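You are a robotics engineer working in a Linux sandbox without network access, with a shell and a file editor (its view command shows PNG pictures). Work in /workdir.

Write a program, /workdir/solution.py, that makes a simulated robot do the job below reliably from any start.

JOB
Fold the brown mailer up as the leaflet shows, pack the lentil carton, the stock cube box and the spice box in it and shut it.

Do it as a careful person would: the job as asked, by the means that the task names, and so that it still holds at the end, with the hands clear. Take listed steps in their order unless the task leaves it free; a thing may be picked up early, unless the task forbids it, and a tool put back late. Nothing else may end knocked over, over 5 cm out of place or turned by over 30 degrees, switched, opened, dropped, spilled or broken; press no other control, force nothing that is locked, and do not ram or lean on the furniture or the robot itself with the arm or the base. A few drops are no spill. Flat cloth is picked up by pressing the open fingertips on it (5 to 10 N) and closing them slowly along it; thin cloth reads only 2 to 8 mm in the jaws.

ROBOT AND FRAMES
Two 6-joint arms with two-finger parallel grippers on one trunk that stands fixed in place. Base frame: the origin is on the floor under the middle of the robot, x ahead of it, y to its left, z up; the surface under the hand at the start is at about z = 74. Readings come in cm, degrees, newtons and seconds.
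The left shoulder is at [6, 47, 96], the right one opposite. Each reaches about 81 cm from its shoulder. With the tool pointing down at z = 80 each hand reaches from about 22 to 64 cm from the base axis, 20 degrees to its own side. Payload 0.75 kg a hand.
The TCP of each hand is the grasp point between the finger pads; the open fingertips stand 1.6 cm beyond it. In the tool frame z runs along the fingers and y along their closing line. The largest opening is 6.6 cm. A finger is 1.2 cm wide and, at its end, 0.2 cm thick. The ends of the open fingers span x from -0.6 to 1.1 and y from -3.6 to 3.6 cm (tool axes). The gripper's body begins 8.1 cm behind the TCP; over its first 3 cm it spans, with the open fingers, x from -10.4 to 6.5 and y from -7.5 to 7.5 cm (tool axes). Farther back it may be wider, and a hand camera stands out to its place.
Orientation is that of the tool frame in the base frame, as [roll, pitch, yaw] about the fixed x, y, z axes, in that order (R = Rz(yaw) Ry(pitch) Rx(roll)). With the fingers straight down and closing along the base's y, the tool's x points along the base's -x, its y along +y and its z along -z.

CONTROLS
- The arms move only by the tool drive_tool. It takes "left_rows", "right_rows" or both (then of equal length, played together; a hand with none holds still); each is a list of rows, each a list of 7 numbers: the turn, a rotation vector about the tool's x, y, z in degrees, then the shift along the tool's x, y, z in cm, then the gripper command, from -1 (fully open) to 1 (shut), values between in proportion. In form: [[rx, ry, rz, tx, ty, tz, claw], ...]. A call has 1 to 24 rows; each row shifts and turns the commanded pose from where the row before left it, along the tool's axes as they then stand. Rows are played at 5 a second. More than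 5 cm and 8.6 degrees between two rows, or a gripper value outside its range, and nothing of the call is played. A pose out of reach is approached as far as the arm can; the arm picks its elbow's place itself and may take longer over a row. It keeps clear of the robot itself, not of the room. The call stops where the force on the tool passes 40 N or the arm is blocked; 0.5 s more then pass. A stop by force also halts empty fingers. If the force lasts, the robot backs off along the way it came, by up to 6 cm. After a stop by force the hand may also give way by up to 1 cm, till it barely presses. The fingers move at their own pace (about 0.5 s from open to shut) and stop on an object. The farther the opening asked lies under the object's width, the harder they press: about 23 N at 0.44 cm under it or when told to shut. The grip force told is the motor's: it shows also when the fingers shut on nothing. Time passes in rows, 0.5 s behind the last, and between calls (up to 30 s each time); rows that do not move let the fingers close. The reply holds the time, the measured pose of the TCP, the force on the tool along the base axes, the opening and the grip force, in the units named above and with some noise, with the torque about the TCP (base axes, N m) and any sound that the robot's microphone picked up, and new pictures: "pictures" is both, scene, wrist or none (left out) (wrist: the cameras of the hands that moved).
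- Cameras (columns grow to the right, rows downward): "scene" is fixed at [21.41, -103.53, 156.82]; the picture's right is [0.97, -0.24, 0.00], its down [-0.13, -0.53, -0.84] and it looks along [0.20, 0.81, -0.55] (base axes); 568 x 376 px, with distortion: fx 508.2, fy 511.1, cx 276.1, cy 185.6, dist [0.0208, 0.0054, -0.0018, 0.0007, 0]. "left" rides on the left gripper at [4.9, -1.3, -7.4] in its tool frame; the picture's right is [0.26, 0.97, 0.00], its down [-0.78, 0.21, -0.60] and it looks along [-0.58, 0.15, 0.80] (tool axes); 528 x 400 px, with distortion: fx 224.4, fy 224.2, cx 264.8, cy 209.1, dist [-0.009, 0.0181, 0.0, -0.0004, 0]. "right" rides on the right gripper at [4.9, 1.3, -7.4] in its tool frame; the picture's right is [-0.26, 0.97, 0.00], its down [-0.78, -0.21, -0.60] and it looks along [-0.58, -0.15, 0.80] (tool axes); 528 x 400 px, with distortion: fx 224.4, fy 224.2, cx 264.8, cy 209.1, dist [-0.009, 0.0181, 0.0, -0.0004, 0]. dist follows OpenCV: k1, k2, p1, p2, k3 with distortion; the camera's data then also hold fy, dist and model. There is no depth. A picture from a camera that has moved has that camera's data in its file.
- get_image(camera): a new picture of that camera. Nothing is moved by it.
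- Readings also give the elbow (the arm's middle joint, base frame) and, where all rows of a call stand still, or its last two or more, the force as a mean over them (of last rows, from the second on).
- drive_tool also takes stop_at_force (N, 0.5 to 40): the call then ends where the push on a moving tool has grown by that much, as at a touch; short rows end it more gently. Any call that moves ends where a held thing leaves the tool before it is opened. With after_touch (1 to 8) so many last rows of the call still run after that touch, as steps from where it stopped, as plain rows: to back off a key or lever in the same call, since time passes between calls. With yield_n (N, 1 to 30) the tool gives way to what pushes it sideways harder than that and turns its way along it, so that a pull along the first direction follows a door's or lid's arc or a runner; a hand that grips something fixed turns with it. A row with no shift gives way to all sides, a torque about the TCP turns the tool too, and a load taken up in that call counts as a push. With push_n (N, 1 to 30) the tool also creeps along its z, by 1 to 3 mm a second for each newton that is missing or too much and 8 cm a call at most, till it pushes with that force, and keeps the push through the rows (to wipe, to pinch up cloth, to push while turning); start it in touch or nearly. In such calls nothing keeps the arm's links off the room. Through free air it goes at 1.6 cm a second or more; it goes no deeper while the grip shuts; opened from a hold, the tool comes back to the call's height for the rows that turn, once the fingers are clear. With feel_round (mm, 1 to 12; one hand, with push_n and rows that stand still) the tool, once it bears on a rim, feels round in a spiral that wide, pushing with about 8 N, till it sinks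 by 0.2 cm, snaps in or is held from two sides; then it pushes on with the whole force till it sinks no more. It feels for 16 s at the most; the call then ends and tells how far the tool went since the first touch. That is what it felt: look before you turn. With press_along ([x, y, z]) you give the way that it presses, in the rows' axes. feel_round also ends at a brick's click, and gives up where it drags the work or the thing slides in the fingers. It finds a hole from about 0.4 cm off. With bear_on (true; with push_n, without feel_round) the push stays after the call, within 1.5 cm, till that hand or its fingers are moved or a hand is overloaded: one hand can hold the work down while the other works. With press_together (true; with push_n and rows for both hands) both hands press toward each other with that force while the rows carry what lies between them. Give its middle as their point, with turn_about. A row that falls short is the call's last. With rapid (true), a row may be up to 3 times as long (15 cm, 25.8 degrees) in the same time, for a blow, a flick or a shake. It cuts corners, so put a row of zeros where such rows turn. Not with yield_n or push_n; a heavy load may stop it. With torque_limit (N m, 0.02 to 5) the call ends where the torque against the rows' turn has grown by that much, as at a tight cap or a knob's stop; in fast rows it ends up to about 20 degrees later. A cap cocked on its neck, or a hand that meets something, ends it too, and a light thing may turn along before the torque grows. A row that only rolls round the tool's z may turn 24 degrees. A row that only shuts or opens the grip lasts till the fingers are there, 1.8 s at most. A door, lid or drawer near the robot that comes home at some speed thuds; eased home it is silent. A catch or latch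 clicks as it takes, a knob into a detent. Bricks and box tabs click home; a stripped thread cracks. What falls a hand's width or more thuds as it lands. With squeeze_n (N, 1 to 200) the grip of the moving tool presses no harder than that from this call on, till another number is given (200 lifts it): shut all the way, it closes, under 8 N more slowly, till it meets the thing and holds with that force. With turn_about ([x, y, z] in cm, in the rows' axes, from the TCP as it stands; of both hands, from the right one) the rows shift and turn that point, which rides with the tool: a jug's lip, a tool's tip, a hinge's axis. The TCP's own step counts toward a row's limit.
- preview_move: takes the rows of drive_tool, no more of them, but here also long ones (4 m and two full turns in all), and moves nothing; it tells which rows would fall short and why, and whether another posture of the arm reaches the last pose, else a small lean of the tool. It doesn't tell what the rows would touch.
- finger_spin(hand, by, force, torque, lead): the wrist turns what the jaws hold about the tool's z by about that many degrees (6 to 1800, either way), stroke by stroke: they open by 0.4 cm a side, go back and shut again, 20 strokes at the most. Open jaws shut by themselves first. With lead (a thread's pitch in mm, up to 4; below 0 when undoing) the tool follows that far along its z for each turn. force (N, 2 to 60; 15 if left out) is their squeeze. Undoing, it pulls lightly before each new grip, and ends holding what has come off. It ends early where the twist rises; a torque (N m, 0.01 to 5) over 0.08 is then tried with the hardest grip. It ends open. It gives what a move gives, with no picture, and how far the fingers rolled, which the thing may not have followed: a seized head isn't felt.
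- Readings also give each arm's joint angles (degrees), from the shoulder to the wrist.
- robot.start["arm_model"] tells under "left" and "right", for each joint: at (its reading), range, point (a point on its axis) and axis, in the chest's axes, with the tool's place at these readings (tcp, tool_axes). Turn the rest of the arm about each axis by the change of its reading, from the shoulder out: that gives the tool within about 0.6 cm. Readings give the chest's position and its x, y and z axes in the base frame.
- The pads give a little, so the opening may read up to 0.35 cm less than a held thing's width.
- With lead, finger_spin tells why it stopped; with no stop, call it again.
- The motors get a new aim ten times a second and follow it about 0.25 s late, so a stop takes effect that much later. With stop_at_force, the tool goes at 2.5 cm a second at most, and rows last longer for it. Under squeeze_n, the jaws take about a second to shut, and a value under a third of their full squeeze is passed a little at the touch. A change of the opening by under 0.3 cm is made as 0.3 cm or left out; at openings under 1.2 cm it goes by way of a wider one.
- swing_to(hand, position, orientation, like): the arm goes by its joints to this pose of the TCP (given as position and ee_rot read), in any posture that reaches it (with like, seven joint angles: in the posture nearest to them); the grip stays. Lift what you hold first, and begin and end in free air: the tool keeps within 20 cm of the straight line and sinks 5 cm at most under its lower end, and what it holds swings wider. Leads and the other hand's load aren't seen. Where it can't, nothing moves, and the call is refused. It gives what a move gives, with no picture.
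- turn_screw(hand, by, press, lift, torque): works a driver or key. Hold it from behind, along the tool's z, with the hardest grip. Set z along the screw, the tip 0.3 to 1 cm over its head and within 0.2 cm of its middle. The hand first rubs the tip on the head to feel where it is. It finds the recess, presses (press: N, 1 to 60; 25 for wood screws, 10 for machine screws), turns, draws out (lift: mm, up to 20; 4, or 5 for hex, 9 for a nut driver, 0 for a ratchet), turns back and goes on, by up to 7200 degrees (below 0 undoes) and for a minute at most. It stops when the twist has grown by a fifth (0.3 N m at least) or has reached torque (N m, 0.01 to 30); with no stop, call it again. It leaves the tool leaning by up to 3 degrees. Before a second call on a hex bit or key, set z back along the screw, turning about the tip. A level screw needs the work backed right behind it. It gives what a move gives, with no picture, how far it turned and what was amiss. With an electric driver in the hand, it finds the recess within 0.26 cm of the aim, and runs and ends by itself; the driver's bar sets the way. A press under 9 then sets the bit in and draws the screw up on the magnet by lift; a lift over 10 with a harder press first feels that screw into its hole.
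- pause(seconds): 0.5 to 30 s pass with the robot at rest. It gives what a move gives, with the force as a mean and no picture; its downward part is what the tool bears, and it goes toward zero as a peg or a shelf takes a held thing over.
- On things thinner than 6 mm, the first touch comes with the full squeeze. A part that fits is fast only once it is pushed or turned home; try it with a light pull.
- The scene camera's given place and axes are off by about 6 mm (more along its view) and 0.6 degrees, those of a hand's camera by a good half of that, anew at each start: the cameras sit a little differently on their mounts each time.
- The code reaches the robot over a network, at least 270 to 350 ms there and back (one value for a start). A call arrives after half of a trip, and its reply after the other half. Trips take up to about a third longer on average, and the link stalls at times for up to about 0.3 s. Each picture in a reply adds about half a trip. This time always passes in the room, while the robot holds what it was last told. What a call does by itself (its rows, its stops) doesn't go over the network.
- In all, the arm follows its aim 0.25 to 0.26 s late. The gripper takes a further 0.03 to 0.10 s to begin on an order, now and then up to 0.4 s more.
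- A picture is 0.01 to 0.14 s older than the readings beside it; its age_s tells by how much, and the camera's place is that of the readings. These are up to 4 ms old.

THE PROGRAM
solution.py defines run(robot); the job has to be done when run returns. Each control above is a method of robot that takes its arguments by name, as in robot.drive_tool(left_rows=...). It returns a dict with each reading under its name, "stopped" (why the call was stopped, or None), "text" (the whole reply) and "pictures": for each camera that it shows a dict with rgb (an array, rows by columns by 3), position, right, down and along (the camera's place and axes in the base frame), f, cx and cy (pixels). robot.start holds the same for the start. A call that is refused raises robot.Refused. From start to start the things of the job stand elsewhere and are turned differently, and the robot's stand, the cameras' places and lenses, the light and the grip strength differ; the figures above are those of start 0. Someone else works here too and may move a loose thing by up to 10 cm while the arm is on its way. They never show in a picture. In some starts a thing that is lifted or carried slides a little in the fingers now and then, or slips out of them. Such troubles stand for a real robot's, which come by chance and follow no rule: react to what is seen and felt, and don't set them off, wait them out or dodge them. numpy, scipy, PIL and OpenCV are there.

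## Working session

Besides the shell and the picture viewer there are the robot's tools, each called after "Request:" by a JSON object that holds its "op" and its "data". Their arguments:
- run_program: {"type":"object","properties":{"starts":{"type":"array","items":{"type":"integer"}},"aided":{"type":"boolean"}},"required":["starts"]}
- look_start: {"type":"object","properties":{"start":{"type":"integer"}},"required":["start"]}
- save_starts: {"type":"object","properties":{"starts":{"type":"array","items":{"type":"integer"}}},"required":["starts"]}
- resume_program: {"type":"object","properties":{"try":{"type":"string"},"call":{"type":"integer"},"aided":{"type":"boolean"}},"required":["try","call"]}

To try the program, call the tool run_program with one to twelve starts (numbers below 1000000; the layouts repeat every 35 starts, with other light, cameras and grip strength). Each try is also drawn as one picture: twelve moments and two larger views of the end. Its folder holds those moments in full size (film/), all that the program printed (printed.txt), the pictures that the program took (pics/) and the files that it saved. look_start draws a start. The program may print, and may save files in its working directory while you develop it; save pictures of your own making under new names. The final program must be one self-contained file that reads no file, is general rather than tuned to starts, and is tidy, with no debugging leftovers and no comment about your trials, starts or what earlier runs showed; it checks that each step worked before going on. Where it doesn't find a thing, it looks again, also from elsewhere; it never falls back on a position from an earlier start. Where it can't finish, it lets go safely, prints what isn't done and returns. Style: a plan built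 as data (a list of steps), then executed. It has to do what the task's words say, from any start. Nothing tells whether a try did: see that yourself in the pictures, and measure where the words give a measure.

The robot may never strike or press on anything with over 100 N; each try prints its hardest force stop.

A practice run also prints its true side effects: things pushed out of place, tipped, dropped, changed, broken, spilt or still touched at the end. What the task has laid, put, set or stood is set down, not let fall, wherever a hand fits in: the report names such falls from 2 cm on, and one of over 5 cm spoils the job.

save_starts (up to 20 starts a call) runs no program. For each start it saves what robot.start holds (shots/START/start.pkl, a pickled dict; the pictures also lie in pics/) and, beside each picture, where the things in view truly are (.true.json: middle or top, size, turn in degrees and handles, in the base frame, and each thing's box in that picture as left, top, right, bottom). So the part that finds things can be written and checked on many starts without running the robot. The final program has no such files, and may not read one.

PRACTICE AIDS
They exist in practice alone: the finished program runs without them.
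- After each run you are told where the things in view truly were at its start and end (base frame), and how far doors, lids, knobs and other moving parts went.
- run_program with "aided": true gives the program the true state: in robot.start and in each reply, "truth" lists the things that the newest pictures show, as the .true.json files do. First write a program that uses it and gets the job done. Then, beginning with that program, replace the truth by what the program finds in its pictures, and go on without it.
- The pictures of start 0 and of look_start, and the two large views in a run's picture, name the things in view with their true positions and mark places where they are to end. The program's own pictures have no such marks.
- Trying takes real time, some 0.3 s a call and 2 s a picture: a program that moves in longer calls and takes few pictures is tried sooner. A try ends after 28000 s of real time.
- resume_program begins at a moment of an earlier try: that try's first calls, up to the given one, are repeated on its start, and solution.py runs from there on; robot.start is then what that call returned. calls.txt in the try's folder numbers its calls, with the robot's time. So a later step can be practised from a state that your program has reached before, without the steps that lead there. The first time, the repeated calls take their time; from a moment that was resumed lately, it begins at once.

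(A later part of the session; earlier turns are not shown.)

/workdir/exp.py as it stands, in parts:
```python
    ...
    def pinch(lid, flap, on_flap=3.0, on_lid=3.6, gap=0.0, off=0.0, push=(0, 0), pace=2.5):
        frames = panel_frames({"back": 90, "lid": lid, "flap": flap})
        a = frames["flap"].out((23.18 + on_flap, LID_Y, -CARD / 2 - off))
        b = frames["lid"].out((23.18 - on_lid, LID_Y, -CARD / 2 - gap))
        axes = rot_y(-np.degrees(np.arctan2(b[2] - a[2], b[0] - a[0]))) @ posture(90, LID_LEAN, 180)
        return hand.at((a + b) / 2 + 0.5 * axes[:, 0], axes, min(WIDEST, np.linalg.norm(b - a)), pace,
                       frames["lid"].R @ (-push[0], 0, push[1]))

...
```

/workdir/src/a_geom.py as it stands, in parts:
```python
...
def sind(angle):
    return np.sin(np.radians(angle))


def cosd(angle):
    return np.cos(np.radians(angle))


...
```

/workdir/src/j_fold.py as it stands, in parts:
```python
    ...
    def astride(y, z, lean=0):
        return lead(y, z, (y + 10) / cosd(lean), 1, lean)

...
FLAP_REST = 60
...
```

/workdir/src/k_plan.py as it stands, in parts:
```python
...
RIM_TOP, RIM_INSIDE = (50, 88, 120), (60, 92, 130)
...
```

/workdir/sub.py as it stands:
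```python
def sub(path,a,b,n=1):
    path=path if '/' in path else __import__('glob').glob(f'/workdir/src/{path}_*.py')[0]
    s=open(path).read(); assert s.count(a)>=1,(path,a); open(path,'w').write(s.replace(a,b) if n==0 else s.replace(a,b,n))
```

```bash
cd /workdir && python3 - <<'EOF'
from sub import sub
sub('j','''        return pinch(lid - 3 + force * (11.48 * cosd(flap) + 4.3) / 1.8, flap, 4.3, on_lid, gap,
                     push=(force * sind(flap), force * cosd(flap)), pace=0.7)
''','''        lean = np.interp(flap, (FLAP_REST, 114), (-3, 2.5)) + force * (11.48 * cosd(flap) + 4.3) / 1.8
        return pinch(lid + lean, flap, 4.3, on_lid, gap, push=(force * sind(flap), force * cosd(flap)), pace=0.7)
''')
sub('j','''    holder, tight = hand.other, 128
''','''    holder, limp = hand.other, "lid" in hand.cell.felt
    tight = 120 if limp else 128
''')
sub('j','''    if "lid" in hand.cell.felt:
        approach''','''    if limp:
        approach''')
sub('j','push=(min(3.5, 0.09 * (flap - rest)), 0)','push=(min(3, 0.09 * (flap - rest)), 0)')
sub('j','(57, 110), (51, 120), (48, tight))','(57, 110), (50, tight))')
sub('k','has_room_for_wings, 4)','has_room_for_wings, 6)')
sub('i','astride(7.8, 0.9, 0.15)','astride(7.7, 0.9, 0.15)')
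sub('k','left_wing=(55, 95, 130)','left_wing=WING_IN'); sub('k','right_wing=(55, 95, 130)','right_wing=WING_IN')
sub('k','RIM_TOP, RIM_INSIDE = (50, 88, 120), (60, 92, 130)','RIM_TOP, RIM_INSIDE, WING_IN = (50, 88, 120), (60, 92, 130), (42, 95, 130)')
EOF
cat src/a_geom.py src/c_cam.py
```

```text
"""Fold a roll-end mailer, pack three small boxes in it and shut it, with two soft arms.

Lengths are in cm and angles in degrees.  The mailer's frame has its origin on the table under the
middle of the floor panel, x toward the lid, y to the left and z up.
"""
import re
from contextlib import suppress
from typing import Callable, NamedTuple

import cv2
import numpy as np
from scipy.ndimage import map_coordinates

TABLE = 74.0
HANDS = ("left", "right")
SIDE = {"left": 1, "right": -1}
X, Y, Z = np.eye(3)


class Failed(Exception):
    """A step could not be done."""


# ---------------------------------------------------------------- geometry

def vec(*values):
    return np.array(values, float)


def unit(v):
    v = np.asarray(v, float)
    return v / np.linalg.norm(v, axis=-1, keepdims=True)


def sind(angle):
    return np.sin(np.radians(angle))


def cosd(angle):
    return np.cos(np.radians(angle))


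def turn(rotvec):
    """The rotation matrix of a rotation vector in degrees."""
    return cv2.Rodrigues(np.radians(np.asarray(rotvec, float)))[0]


def rotvec(matrix):
    return np.degrees(cv2.Rodrigues(np.ascontiguousarray(matrix))[0].ravel())


def rot_x(angle):
    return turn([angle, 0, 0])


def rot_y(angle):
    return turn([0, angle, 0])


def rot_z(angle):
    return turn([0, 0, angle])


def nearest_rotation(matrix):
    u, _, vt = np.linalg.svd(np.asarray(matrix, float))
    return u @ vt


class Frame:
    """A place with three axes."""

    def __init__(self, p=(0, 0, 0), R=None):
        self.p = np.asarray(p, float)
        self.R = np.eye(3) if R is None else R

    def __matmul__(self, other):
        return Frame(self.p + self.R @ other.p, self.R @ other.R)

    def inverse(self):
        return Frame(-self.R.T @ self.p, self.R.T)

    def out(self, points):
        """Points of this frame, in the frame it is given in."""
        return np.asarray(points, float) @ self.R.T + self.p

    def into(self, points):
        return (np.asarray(points, float) - self.p) @ self.R

    def nudged(self, six):
        """Shifted by the first three numbers and turned by the last three, in its own axes."""
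        return self @ Frame(six[:3], turn(six[3:]))

    @property
    def yaw(self):
        return np.degrees(np.arctan2(self.R[1, 0], self.R[0, 0]))

    def shifted(self, x, y, yaw):
        """Slid over the table and turned about the upright."""
        return Frame(self.p + vec(x, y, 0), rot_z(yaw) @ self.R)

    def toward(self, other, share):
        return Frame(self.p + share * (other.p - self.p), self.R @ turn(share * rotvec(self.R.T @ other.R)))


def on_table(x, y, yaw):
    return Frame([x, y, TABLE], rot_z(yaw))


def near(a, b, distance, angle):
    gap = a.inverse() @ b
    return np.hypot(*gap.p[:2]) < distance and abs(gap.yaw) < angle


def least_squares(residuals, x, rounds=4):
    """Gauss-Newton steps; returns the solution and its information matrix."""
    x = np.array(x, float)
    for _ in range(rounds):
        r = residuals(x)
        J = np.array([residuals(x + 1e-4 * e) - r for e in np.eye(len(x))]).T / 1e-4
        information = J.T @ J
        x -= np.linalg.solve(information + 1e-9 * np.eye(len(x)), J.T @ r)
    return x, information


def climb(score, x, steps, scales):
    """Changes one number at a time, by ever smaller steps, while the score grows."""
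    x = np.array(x, float)
    best = score(x)
    for scale in scales:
        for _ in range(8):
            before = best
            for change in np.r_[np.diag(steps), -np.diag(steps)] * scale:
                result = score(x + change)
                if result > best:
                    best, x = result, x + change
            if best == before:
                break
    return x, best

# ---------------------------------------------------------------- pictures

TABLE_COLOUR = vec(0.96, 1, 1.02)


class Picture:
    """A picture with its lens.  Its frame (x right, y down, z along) is the best estimate so far."""

    def __init__(self, data, frame, hand=None, joints=None, balance=1.0):
        self.rgb = (np.asarray(data["rgb"]) * balance).astype(np.float32)
        self.focal = vec(data["f"], data.get("fy", data["f"]))
        self.centre = vec(data["cx"], data["cy"])
        self.dist = np.array(data.get("dist", np.zeros(5)), float)
        self.frame, self.hand, self.joints = frame, hand, joints
        self.size = vec(self.rgb.shape[1], self.rgb.shape[0])
        self.grey = self.rgb.mean(axis=2)
        self.warmth = (self.rgb[..., 0] - self.rgb[..., 2]) / (self.grey + 15)
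        self.green = (self.rgb[..., 1] - (self.rgb[..., 0] + self.rgb[..., 2]) / 2) / (self.grey + 15)
        hsv = cv2.cvtColor(cv2.GaussianBlur(self.rgb, (0, 0), 0.6), cv2.COLOR_RGB2HSV)
        self.hue, self.saturation = (hsv[..., 0] + 60) % 360 - 60, hsv[..., 1]
        red, green, blue = np.moveaxis(self.rgb, 2, 0)
        black = (red < 85) & (red - blue < 12 + 0.3 * self.grey) & (green - red < 8 + 0.1 * self.grey)
        robot = cv2.morphologyEx(black.astype(np.uint8), cv2.MORPH_OPEN, np.ones((6, 6), np.uint8))
        self.free = 1.0 - cv2.dilate(robot, np.ones((7, 7), np.uint8))
        self.cool, self.warm = self.table_and_card_warmth()
        brown = np.clip(2 * (self.warmth - self.cool) / (self.warm - self.cool) - 1, -1, 1)
        self.brown = (brown * self.free * ((brown < 0) | (abs(self.hue - 36) < 12))).astype(np.float32)

    def work_area(self):
        """A sample of the bright pixels that look onto the middle of the table, as an index."""
        pixels = np.stack(np.meshgrid(np.arange(4, self.size[0], 5), np.arange(4, self.size[1], 5)), axis=-1)
        spots = self.on_level(pixels, TABLE)
        use = (abs(spots[..., 0] - 41) < 23) & (abs(spots[..., 1]) < 34) & (self.sample(self.grey, pixels) > 105)
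        return tuple(pixels[use].astype(int).T[::-1])

    def white_balance(self):
        """Gains that undo this camera's colour cast: the table, which is the coolest large thing, gets its own colour."""
        area = self.work_area()
        if len(area[0]) < 100:
            return 1.0
        table = abs(self.warmth[area] - np.percentile(self.warmth[area], 15)) < 0.03
        colour = np.median(self.rgb[area][table], axis=0)
        return TABLE_COLOUR / colour * colour.mean() / TABLE_COLOUR.mean()

    def table_and_card_warmth(self):
        """The two colours that fill the work area, in the light of this picture."""
        area = self.work_area()
        warmth = self.warmth[area]
        warmth, cool, warm = warmth[(abs(self.green[area]) < 0.07) & (abs(warmth - 0.12) < 0.35)], -0.04, 0.26
        for _ in range(4):
            low = warmth < cool + 0.14
            cool = np.median(warmth[low]) if low.sum() > 25 else cool
            warm = np.percentile(warmth[~low], 35) if (~low).sum() > 25 else cool + 0.3
        return cool, float(np.clip(warm, cool + 0.2, cool + 0.36))

    def on_level(self, pixels, z):
        rays = self.rays(pixels) @ self.frame.R.T
        return self.frame.p + rays * ((z - self.frame.p[2]) / np.minimum(rays[..., 2:], -1e-3))

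    def project(self, points, frame=None):
        q = (frame or self.frame).into(points)
        xy = q[..., :2] / np.maximum(q[..., 2:], 0.5)
        xy = xy / np.maximum(1, np.linalg.norm(xy, axis=-1, keepdims=True) / 2.0)
        x, y = xy[..., 0], xy[..., 1]
        k1, k2, p1, p2, k3 = self.dist
        r2 = x * x + y * y
        radial = 1 + r2 * (k1 + r2 * (k2 + r2 * k3))
        bent = np.stack([x * radial + 2 * p1 * x * y + p2 * (r2 + 2 * x * x),
                         y * radial + 2 * p2 * x * y + p1 * (r2 + 2 * y * y)], axis=-1)
        return bent * self.focal + self.centre

    def rays(self, pixels):
        """Unit directions through these pixels, in the camera's axes."""
        pixels = np.asarray(pixels, float)
        plain = ((pixels - self.centre) / self.focal).reshape(-1, 1, 2)
        xy = cv2.undistortPoints(plain, np.eye(3), self.dist).reshape(pixels.shape)
        return unit(np.concatenate([xy, np.ones_like(xy[..., :1])], axis=-1))

    def inside(self, pixels, margin=3):
        return ((pixels > margin) & (pixels < self.size - 1 - margin)).all(axis=-1)

    @staticmethod
    def sample(image, pixels):
        return map_coordinates(image, [pixels[..., 1], pixels[..., 0]], order=1, mode="nearest")

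    def normals(self, points, tangents, outward, frame=None):
        """Pixels of edge points, and the unit normals of the edge there that point outward."""
        pixels = self.project(points, frame)
        along = self.project(points + 0.01 * tangents, frame) - pixels + 1e-9
        normal = unit(along[:, ::-1] * (1, -1))
        side = ((self.project(points + 0.01 * outward, frame) - pixels) * normal).sum(axis=1)
        return pixels, normal * np.where(side < 0, -1, 1)[:, None]


def given_frame(data):
    return Frame(data["position"], nearest_rotation(np.array([data["right"], data["down"], data["along"]]).T))


def find_steps(profiles, offsets, width, allowed=None):
    """Where each profile falls most steeply (to a fraction of a sample), and by how much."""
    total = np.cumsum(np.pad(profiles, ((0, 0), (width + 1, width)), mode="edge"), axis=1)
    n = profiles.shape[1]
    fall = (total[:, width:width + n] - total[:, :n] - total[:, 2 * width + 1:] + total[:, width + 1:width + 1 + n]) / width
    score = fall * (1 - 0.35 * (offsets / offsets[-1]) ** 2)
    best = np.clip((score if allowed is None else np.where(allowed, score, -1e3)).argmax(axis=1), 1, n - 2)
    rows = np.arange(len(best))
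    a, b, c = (fall[rows, best + k] for k in (-1, 0, 1))
    fraction = np.clip((a - c) / (2 * np.minimum(a - 2 * b + c, -1e-9)), -1, 1)
    peak = (b >= a) & (b >= c) & (True if allowed is None else allowed[rows, best])
    return offsets[best] + fraction * (offsets[1] - offsets[0]), np.where(peak, b, 0.0)


def finger_edges(opening):
    """Points on the outline of both fingers as a hand camera sees it, in the tool's frame."""
    points, tangents, outward = [], [], []
    for s in (-1, 1):
        near, far, back, pad, middle = (vec(x, s * (opening / 2 + y), z) for x, y, z in (
            (0.892, 0.034, 1.737), (-0.094, -0.005, 1.643), (1.708, 1.663, -2.2), (-1.56, 0.383, -2.6),
            (0.3, 0.5, -0.5)))
        for a, b, shares in ((near, far, np.linspace(0.2, 0.8, 6)), (near, back, np.linspace(0.05, 0.95, 12)),
                             (far, pad, np.linspace(0.05, 0.95, 12))):
            for share in shares:
                points.append(a + share * (b - a))
                tangents.append(unit(b - a))
                outward.append(unit(points[-1] - middle))
    return np.array(points), np.array(tangents), np.array(outward)


def fit_mount(picture, mount, opening):
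    """Where the camera truly sits on the hand, from the dark fingers in its picture."""
    points, tangents, outward = finger_edges(opening)
    spread = vec(0.3, 0.3, 0.35, 0.22, 0.22, 0.22)
    change = np.zeros(6)
    for reach in (32, 24, 14, 8, 4, 3):
        pixels, normal = picture.normals(points, tangents, outward, mount.nudged(change))
        offsets = np.arange(-reach, reach + 0.1, 0.5)
        grey = picture.sample(picture.grey, pixels[:, None] + offsets[:, None] * normal[:, None])
        dark = np.roll(grey, 5, axis=1) < 80
        shift, fall = find_steps(-grey, offsets, 3, dark if reach > 4 else None)
        seen = pixels + shift[:, None] * normal
        weight = (fall > 25) / 0.4

        def gaps(x):
            return ((picture.project(points, mount.nudged(x)) - seen) * normal).sum(axis=1)
        for _ in range(3):
            robust = weight / np.sqrt(1 + (gaps(change) / (0.2 * reach)) ** 2)
            change, _ = least_squares(lambda x: np.r_[gaps(x) * robust, x / spread], change, 1)
    return mount.nudged(change), np.mean((weight > 0) & (abs(gaps(change)) < 1))


def skyline(picture, box, angles, camera):
    """The edge points of the mailer that this picture should show against the background."""
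    frames = panel_frames(angles)
    eye = box.into(camera.p)
    names, flat, points, tangents, outward = [], [], [], [], []
    for name, frame in frames.items():
        edge, normal = EDGES[name]
        names += [name] * len(edge)
        tangent = np.cross(normal, [0, 0, 1])
        sight = unit(edge - frame.into(eye))
        across = unit(np.cross(sight, tangent))
        across *= np.where((across * normal).sum(axis=1) < 0, -1, 1)[:, None]
        facing = (sight * normal).sum(axis=1) < 0
        lift = np.sign(across[:, 2]) * np.where(facing, 0.25, 1.0) * CARD / 2
        flat.append(edge + lift[:, None] * vec(0, 0, 1))
        points.append(frame.out(flat[-1]))
        tangents.append(tangent @ frame.R.T)
        outward.append(across @ frame.R.T)
    flat, points, tangents, outward = map(np.concatenate, (flat, points, tangents, outward))
    distance = np.linalg.norm(points - eye, axis=1)
    keep = picture.inside(picture.project(box.out(points), camera))
    for gap in (0.25, 0.6):
        keep &= np.isinf(first_hit(frames, eye, unit(points + gap * outward - eye))[0])
    keep &= abs(first_hit(frames, eye, unit(points - 0.3 * outward - eye))[0] - distance) < 3
    return np.array(names)[keep], flat[keep], points[keep], tangents[keep], outward[keep]


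def measure_skyline(picture, box, angles, reach, camera):
    """Looks along the edge normals for the step from brown card to the cooler background.

    Returns the panel, flat place, pixel and normal of each edge point found, and how many were in clear view.
    """
    names, flat, points, tangents, outward = skyline(picture, box, angles, camera)
    if not len(names):
        return names, flat, np.zeros((0, 2)), np.zeros((0, 2)), 0
    pixels, normal = picture.normals(box.out(points), tangents @ box.R.T, outward @ box.R.T, camera)
    offsets = np.arange(-reach - 1, reach + 1.1, 0.5)
    line = pixels[:, None] + offsets[:, None] * normal[:, None]
    warmth = picture.sample(picture.warmth, line)
    clear = (picture.sample(picture.free, line) > 0.99) & picture.inside(line)
    shift, fall = find_steps(np.clip(warmth, picture.cool, picture.warm), offsets, 4, clear)
    good = fall > 0.4 * (picture.warm - picture.cool)
    in_view = int(clear[:, len(offsets) // 2].sum())
    return names[good], flat[good], (pixels + shift[:, None] * normal)[good], normal[good], in_view
```

```bash
cd /workdir && cat src/f_find.py; sed -n 58,125p src/g_track.py; awk 'length>120{print FILENAME": "FNR": "length}' src/[a-z]_*.py
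```

```text
# ---------------------------------------------------------------- finding the blank, and calibrating on it

def top_view(picture, z, step):
    """The pixels of a grid on a level plane, with which of them the picture shows."""
    x, y = np.meshgrid(np.arange(5, 80, step), np.arange(-50, 50, step), indexing="ij")
    grid = np.stack([x, y, np.full_like(x, z)], axis=-1)
    pixels = picture.project(grid)
    return grid, pixels, picture.inside(pixels) & (picture.sample(picture.free, pixels) > 0.99)


def find_blank(pictures):
    """The place of the flat blank that best matches the brown in these pictures, and how well it does."""
    step, evidence = 0.5, 0
    for picture in pictures:
        grid, pixels, shown = top_view(picture, TABLE + CARD, step)
        brown = (picture.sample(picture.warmth, pixels) - picture.cool) / (picture.warm - picture.cool)
        brown[(abs(picture.sample(picture.green, pixels)) > 0.09) | (brown > 2.2)] = 0
        evidence = evidence + shown * np.clip(2 * brown - 1, -1, 1)
    evidence = np.pad(np.clip(evidence, -1, 1), 64).astype(np.float32)
    x, y = np.meshgrid(*[np.arange(-64, 65) * step] * 2, indexing="ij")
    best = (-1, None)
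    for yaw in np.arange(-60, 61, 2.0):
        flat = np.stack([x, y, 0 * x], axis=-1) @ rot_z(yaw)
        card = np.any([in_panel(name, flat) for name in PANELS], axis=0).astype(np.uint8)
        rim = cv2.dilate(card, np.ones((9, 9), np.uint8)) - card
        match = cv2.matchTemplate(evidence, card.astype(np.float32) - rim, cv2.TM_CCORR) / (card.sum() + rim.sum())
        index = np.unravel_index(match.argmax(), match.shape)
        if match[index] > best[0]:
            best = (match[index], on_table(*grid[index][:2], yaw))
    return best[1], best[0]


def fit_camera(picture, box, angles, spread, reaches):
    """Moves the picture's frame till the mailer's edges fit; returns the fit's information and its size."""
    start, change = picture.frame, np.zeros(6)
    for reach in reaches:
        _, flat, seen, normal, _ = measure_skyline(picture, box, angles, reach, picture.frame)
        points = box.out(flat)

        def gaps(x):
            return ((picture.project(points, start.nudged(x)) - seen) * normal).sum(axis=1)
        for _ in range(3):
            weight = 1 / (1 + (gaps(change) / (0.25 * reach)) ** 2)
            change, information = least_squares(lambda x: np.r_[gaps(x) * weight, x / spread], change, 1)
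        picture.frame = start.nudged(change)
    return information, int((abs(gaps(change)) < 0.7).sum())


def add_view(cell, picture, rough):
    """Keeps a picture of the flat blank for the calibration, if enough of its outline fits."""
    spread = vec(0.8, 0.8, 0.8, 2.5, 2.5, 2.5) if rough else vec(0.4, 0.4, 0.4, 1, 1, 1)
    information, count = fit_camera(picture, cell.box, {}, spread, (24, 16, 10, 6, 3, 3) if rough else (10, 6, 3, 3))
    if count >= 50:
        floor = np.diag(vec(0.05, 0.05, 0.05, 0.15, 0.15, 0.15) ** 2) * (1 if picture.hand else 0.05)
        weight = np.linalg.cholesky(np.linalg.inv(np.linalg.inv(information) + floor)).T
        cell.views.append((picture.hand, picture.joints, cell.box.inverse() @ picture.frame, weight))
    return count >= 50


def calibrate(cell):
    """Fits both arms' errors, the scene camera and the blank's place to all views of the flat blank."""
    scene = given_frame(cell.robot.start["pictures"]["scene"])
    spread = np.r_[np.tile([1.0, 1.0, 1.2, 2.5, 2.0, 2.5, 0.3, 0.3, 0.3, 0.06, 0.06, 0.12], 2),
                   [0.5, 0.5, 0.8, 0.4, 0.4, 0.4], [20, 20, 40]]
    start = cell.box

    def unpack(x):
        return {"left": x[:12], "right": x[12:24]}, scene.nudged(x[24:30]), start.nudged([*x[30:32], 0, 0, 0, x[32]])

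    def misfits(x):
        errors, scene_frame, box = unpack(x)
        result = []
        for hand, joints, seen, weight in cell.views:
            arm = cell.arms.get(hand)
            camera = arm.true_tool(joints, errors[hand]) @ arm.mount if hand else scene_frame
            gap = (box @ seen).inverse() @ camera
            result.append(weight @ np.r_[gap.p, rotvec(gap.R)])
        return np.array(result)

    x, trust = np.zeros(33), np.ones((len(cell.views), 1))
    for _ in range(4):
        x, _ = least_squares(lambda x: np.r_[(misfits(x) * trust).ravel(), x / spread], x, 1)
        sizes = np.linalg.norm(misfits(x), axis=1, keepdims=True)
        trust = 1 / np.sqrt(1 + (sizes / 6) ** 2)
    errors, cell.scene, cell.box = unpack(x)
    for hand, arm in cell.arms.items():
        arm.errors = errors[hand]
    return sizes.ravel()


LOOKOUTS = [((-2, -17, 19), (50, -5, 0)), ((0, -15, 9), (90, 0, 0)), ((-1, -12, 9), (90, 35, 70)),
            ((-4, -8, 9), (10, 20, 0)), ((2, -10, 9), (70, 35, -60))]


def survey(cell):
    """Finds the blank and learns each arm's errors from several views of it."""
    cell.views = []
    for hand, arm in cell.arms.items():
        arm.mount, share = fit_mount(cell.picture(hand), arm.mount, arm.width)
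        if share < 0.5:
            raise Failed(f"the {hand} camera does not show its fingers")
    pictures = [cell.picture(camera) for camera in ("scene", *HANDS)]
    cell.box, _ = find_blank(pictures)
    for picture in pictures:
        add_view(cell, picture, True)
    calibrate(cell)
    for hand, arm in cell.arms.items():
        cell.swing(hand, arm.tip)
    for number, (p, angles) in enumerate(LOOKOUTS):
        centre = on_table(min(cell.box.p[0], 34), cell.box.p[1] / 2, 0)
        both(cell, lambda hand: [hand.at(p, angles, WIDEST, 4, frame=centre)])
        for hand in HANDS:
            add_view(cell, cell.picture(hand), number < 2)
        calibrate(cell)
    both(cell, lambda hand: [hand.here((0, -6, 6))])


def is_surveyed(cell):
    """Whether the arms were calibrated on enough views of the blank, and it still lies where it did then."""
    before = cell.box
    look(cell)
    return near(before, cell.box, 0.5, 1.5) and all(sum(view[0] == hand for view in cell.views) > 3 for hand in HANDS)
def fine_fit(pictures, box, angles, expected, doubts):
    """Fits the place and the angles to the edges against the background; also tells what share of them fits."""
    names = list(doubts)
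    count = 3 + len(names)
    wobble = [[0.12] * 3 + [0.35] * 3 if picture.hand else [0.05] * 3 + [0.04] * 3 for picture in pictures]
    spread = np.concatenate([[1.0, 1.0, 3.0], [doubts[name] for name in names], *wobble])
    prior = np.zeros(len(spread))
    prior[3:count] = [expected.get(name, 0.0) for name in names]
    x = np.zeros(len(spread))
    x[3:count] = [angles.get(name, 0.0) for name in names]
    cameras = [picture.frame for picture in pictures]

    def unpack(x):
        return box.shifted(*x[:3]), {**angles, **dict(zip(names, x[3:count]))}, [
            camera.nudged(six) for camera, six in zip(cameras, x[count:].reshape(-1, 6))]

    def gaps(x):
        place, folds, frames = unpack(x)
        panels, result = panel_frames(folds), []
        for picture, frame, (owners, flat, seen, normal, _) in zip(pictures, frames, edges):
            points = flat.copy()
            for name in set(owners):
                points[owners == name] = panels[name].out(flat[owners == name])
            result.append(((picture.project(place.out(points), frame) - seen) * normal).sum(axis=1))
        return np.concatenate(result)

    for reach in (4.0, 2.5, 2.0):
        place, folds, frames = unpack(x)
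        edges, scale = [], []
        for picture, frame in zip(pictures, frames):
            size = 3 if picture.hand else 1
            edges.append(measure_skyline(picture, place, folds, reach * size, frame))
            scale += [0.3 * reach * size] * len(edges[-1][0])
        scale = np.array(scale)
        for _ in range(2):
            weight = 1 / (scale * (1 + (gaps(x) / scale) ** 2))
            x, information = least_squares(lambda x: np.r_[gaps(x) * weight, (x - prior) / spread], x, 1)
    place, folds, _ = unpack(x)
    return place, folds, (abs(gaps(x)) < scale).sum() / max(80, sum(edge[4] for edge in edges))


READY = [((-7, -21, 15), (75, 10, 0)), ((-3, -25, 11), (95, 30, 0)), ((-8, -13, 21), (30, 0, 0))]


def make_ready(hand, number=0):
    """Takes a hand that is in free air to where its camera sees the mailer."""
    centre = on_table(np.clip(hand.cell.box.p[0], 32, 42), np.clip(hand.cell.box.p[1], -4, 8), 0)
    goal = hand.at(*READY[number], WIDEST, frame=centre)
    hand.swing(goal)
    if hand.arm.opening < WIDEST:
        hand.go(goal)


def look(cell, expected=None, extra=()):
    """Finds the mailer's place and folds anew; the folds in `expected` have just been worked on."""
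    angles = {**cell.angles, **(expected or {})}
    doubts = {name: 30 if name in (expected or {}) else 4 for name in angles if name not in cell.locked}
    for number in range(len(READY)):
        for hand in cell.hands.values():
            make_ready(hand, number)
        pictures = [*map(cell.picture, ("scene", *HANDS)), *extra]
        for x, y in ((0, 0), (7, 0), (-7, 0), (0, 7), (0, -7)):
            box, folds = rough_fit(pictures, cell.box.shifted(x, y, 0), angles, doubts)
            box, folds, share = fine_fit(pictures, box, folds, angles, doubts)
            if share > 0.5:
                cell.box, cell.angles = box, folds
                return
    raise Failed("the mailer cannot be made out")
src/c_cam.py: 38: 122
src/c_cam.py: 104: 124
src/j_fold.py: 175: 121
src/k_plan.py: 56: 123
```

```bash
cd /workdir && for s in runs/06[4-9]_* runs/07*; do [ -f $s/dev.txt ] && awk -v s=$s '/^[0-9]+ [a-z]/{st=$1} /FAILED:/&&(st<=3||(st>=20&&st<=24)||st==9||st==11){print s" ["st"] " substr($0,11,70)}' $s/dev.txt; done | sed 's/runs.//' | sort | uniq -c | head -50; ls runs | wc -l
```

```text
      3 064_start14 [22] the lentil carton is not in its place in the mailer
      1 065_start0 [1] the lentil carton is no longer where it was
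      1 065_start31 [20] the lentil carton is no longer where it was
      1 065_start31 [23] the right hand cannot reach [ 63.4 -15.1  75.6]
      2 065_start31 [23] the right hand cannot reach [ 63.5 -15.3  75.6]
      1 065_start31 [23] the spice box is no longer where it was
      1 065_start5 [20] the lentil carton is no longer where it was
      1 066_start12 [20] the lentil carton is no longer where it was
      2 066_start12 [20] the lentil carton is not to be seen
      1 066_start31 [20] the lentil carton is no longer where it was
      1 066_start7 [2] the stock cube box is no longer where it was
      1 066_start9 [3] the spice box is no longer where it was
      1 068_start10 [1] the lentil carton is no longer where it was
      1 068_start3 [3] the spice box is no longer where it was
      1 068_start8 [1] the lentil carton is no longer where it was
      1 068_start8 [9] a pose was out of reach
      1 070_start17 [1] the lentil carton is no longer where it was
      1 070_start18 [1] the lentil carton is no longer where it was
      1 070_start19 [2] stopped in row 1 (left hand): the held thing left the tool; the comman
      1 070_start20 [21] stopped in row 6 (left hand): the held thing left the tool; the comman
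      1 070_start6 [2] the stock cube box is no longer where it was
      1 071_start13 [2] the stock cube box is not between the fingers
      7 071_start21 [2] the stock cube box is not to be seen
      1 071_start22 [11] it found no way there; nothing moved
      1 071_start23 [1] the lentil carton is no longer where it was
      3 071_start23 [23] the right hand cannot reach [ 57.7 -23.1  78.4]
      1 071_start23 [23] the right hand cannot reach [ 57.8 -23.1  78.4]
      1 071_start24 [1] the lentil carton is no longer where it was
      8 071_start26 [1] the lentil carton is not to be seen
      1 073_start13 [20] the lentil carton is no longer where it was
      1 073_start21 [20] the lentil carton is no longer where it was
      1 073_start23 [1] the lentil carton is no longer where it was
      1 073_start29 [20] stopped in row 6 (left hand): the held thing left the tool; the comman
      1 075_start103 [21] stopped in row 5 (left hand): the held thing left the tool; the comman
      1 075_start103 [2] the stock cube box is no longer where it was
      1 075_start107 [1] stopped in row 8 (left hand): the held thing left the tool; the comman
      1 075_start108 [21] the stock cube box is no longer where it was
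      1 075_start111 [2] stopped in row 7 (left hand): the held thing left the tool; the comman
      1 076_start112 [3] the spice box is not between the fingers
      1 076_start113 [23] the spice box is no longer where it was
      1 076_start119 [20] stopped in row 8 (left hand): the held thing left the tool; the comman
      1 076_start120 [1] the lentil carton is no longer where it was
152
```

```bash
cd /workdir && ls && cat build.sh && wc -l src/*.py && cat exp.py && awk 'length>120{print FILENAME": "FNR": "length}' src/*.py
```

```text
T0.npy
T1.npy
build.sh
clicks.py
dry.py
e1.py
e2.py
e3.py
e4.py
ed1.py
ed2.py
exp.py
fing.py
goodset.pkl
gs.py
last.sh
lay.py
lib0.py
lib_exp.py
lidtr.py
mkexp.py
mkset.py
mont.py
mv0.py
old
outline.py
outline2.py
ov.py
pics
rgb1.npy
runs
s1.py
shots
solution.py
src
start0
sub.py
sum.py
t1.py
t10.py
t11.py
t12.py
t13.py
t14.py
t15.py
t16.py
t17.py
t18.py
t19.py
t2.py
t20.py
t21.py
t22.py
t23.py
t24.py
t25.py
t26.py
t27.py
t28.py
t29.py
t3.py
t30.py
t31.py
t32.py
t33.py
t34.py
t4.py
t5.py
t6.py
t7.py
t8.py
t9.py
v
view.py
#!/bin/bash
# build.sh [final | [state.pkl]] ; exp.py holds dev settings
cd /workdir
if [ "$1" = final ]; then cat src/[a-z]_*.py > solution.py; else
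cat src/[a-z]_*.py src/dev.py exp.py > solution.py
if [ -n "$1" ]; then python3 -c "
import base64,zlib
print();print('STATE=',base64.b64encode(zlib.compress(open('$1','rb').read())))" >> solution.py; fi; fi
python3 -c "import ast;ast.parse(open('solution.py').read())"
  138 src/a_geom.py
  100 src/b_model.py
  196 src/c_cam.py
  136 src/d_arm.py
  130 src/dev.py
  246 src/e_cell.py
  123 src/f_find.py
  125 src/g_track.py
  282 src/i_goods.py
  409 src/j_fold.py
  153 src/k_plan.py
 2038 total
TRACE={'tuck_flap','shut_lid'}
_show=show
def show(cell,tag,cams=()): _show(cell,tag,('scene',*[c for c in cams if c!='scene' and tag=='fail']))
def loose_flap(hand, lid, rest):
    """Pinches the flap toward the lid and brings the lid down till the flap's edge is inside the front wall.

    The stiff crease of an upright lid backs the pinch.  A lid that has been down before is limp and would only fall,
    so its flap is pushed in low down, before the front wall, and drawn up over the rim from there.
    """
    def pinch(lid, flap, on_flap=3.0, on_lid=3.6, gap=0.0, off=0.0, push=(0, 0), pace=2.5):
        frames = panel_frames({"back": 90, "lid": lid, "flap": flap})
        a = frames["flap"].out((23.18 + on_flap, LID_Y, -CARD / 2 - off))
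        b = frames["lid"].out((23.18 - on_lid, LID_Y, -CARD / 2 - gap))
        axes = rot_y(-np.degrees(np.arctan2(b[2] - a[2], b[0] - a[0]))) @ posture(90, LID_LEAN, 180)
        return hand.at((a + b) / 2 + 0.5 * axes[:, 0], axes, min(WIDEST, np.linalg.norm(b - a)), pace,
                       frames["lid"].R @ (-push[0], 0, push[1]))

    def bend(flap, on_lid, gap):
        force = 0.072 * max(0, flap - FLAP_REST)
        return pinch(lid - 3 + force * (11.48 * cosd(flap) + 4.3) / 1.8, flap, 4.3, on_lid, gap,
                     push=(force * sind(flap), force * cosd(flap)), pace=0.7)

    def approach(start):
        hand.go(start._replace(tip=Frame(3 * Z) @ start.tip), start)

    holder, tight = hand.other, 90
    holder.go(*press_rim(holder, 18, lean=LID_LEAN, spread=5))
    if "lid" in hand.cell.felt:
        approach(pinch(lid, rest, 3.3, 2, 1.2, 1))
        hand.go(*[pinch(angle, rest, 3.3, 2, pace=0.9) for angle in (*np.arange(lid, 66, 9), 71)])
        hand.go(*[pinch(angle, flap, 3.3, gap=0.3, push=(min(3.5, 0.09 * (flap - rest)), 0), pace=0.5)
                  for angle, flap in ((72, 70), (71, 80), (68, 90), (63, 99), (57, 110), (51, 120), (48, tight))])
    else:
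        approach(pinch(lid - 3, FLAP_REST, 4.3, 0, 1.2, 1))
        hand.go(bend(FLAP_REST, 0.3, 1.2), bend(75, 1, 1.3), bend(88, 1.8, 1.3), bend(100, 2.4, 1), bend(114, 3, 0.4))
        hand.cell.felt.add("lid")
        hand.go(*[pinch(angle, np.interp(angle, (5, 25), (110, tight)), push=(1.5, 1.35), pace=0.9)
                  for angle in (*np.arange(lid + 5, 48, 9), 52)])
    for flap in (tight, tight + 8, tight + 16):
        hand.go(*[pinch(angle, flap, push=(1, 1.8), pace=0.5)
                  for angle, push in ((54, 3.5), (58, 3.5), (63, 3), (68, 2), (72, 1.5))])
        if True:
            holder.go(*leave_rim(holder))
            return
        hand.go(pinch(52, flap, push=(3.5, 1.8), pace=0.5))
    raise Failed("the flap's edge does not go inside the front wall")



_tuck=tuck_flap; ONCE=[]
def tuck_flap(hand,*a):
    x=hand.cell.robot.start['left_position'][0]
    if ONCE or round(x*100)%2:
        if ONCE: TRACE.add('split')
        ONCE.append(1)
        return _tuck(hand,*a)
    ONCE.append(1); note('  FORCED'); return loose_flap(hand,*a)
src/c_cam.py: 38: 122
src/c_cam.py: 104: 124
src/dev.py: 7: 139
src/dev.py: 9: 183
src/dev.py: 21: 203
src/dev.py: 37: 121
src/dev.py: 39: 226
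src/dev.py: 40: 142
src/dev.py: 56: 209
src/dev.py: 57: 157
src/dev.py: 60: 127
src/dev.py: 63: 171
src/dev.py: 65: 209
src/dev.py: 71: 264
src/dev.py: 72: 186
src/dev.py: 74: 151
src/dev.py: 85: 183
src/dev.py: 95: 215
src/dev.py: 97: 154
src/dev.py: 110: 450
src/dev.py: 122: 158
src/dev.py: 124: 130
src/dev.py: 130: 143
src/j_fold.py: 175: 121
src/k_plan.py: 56: 123
```

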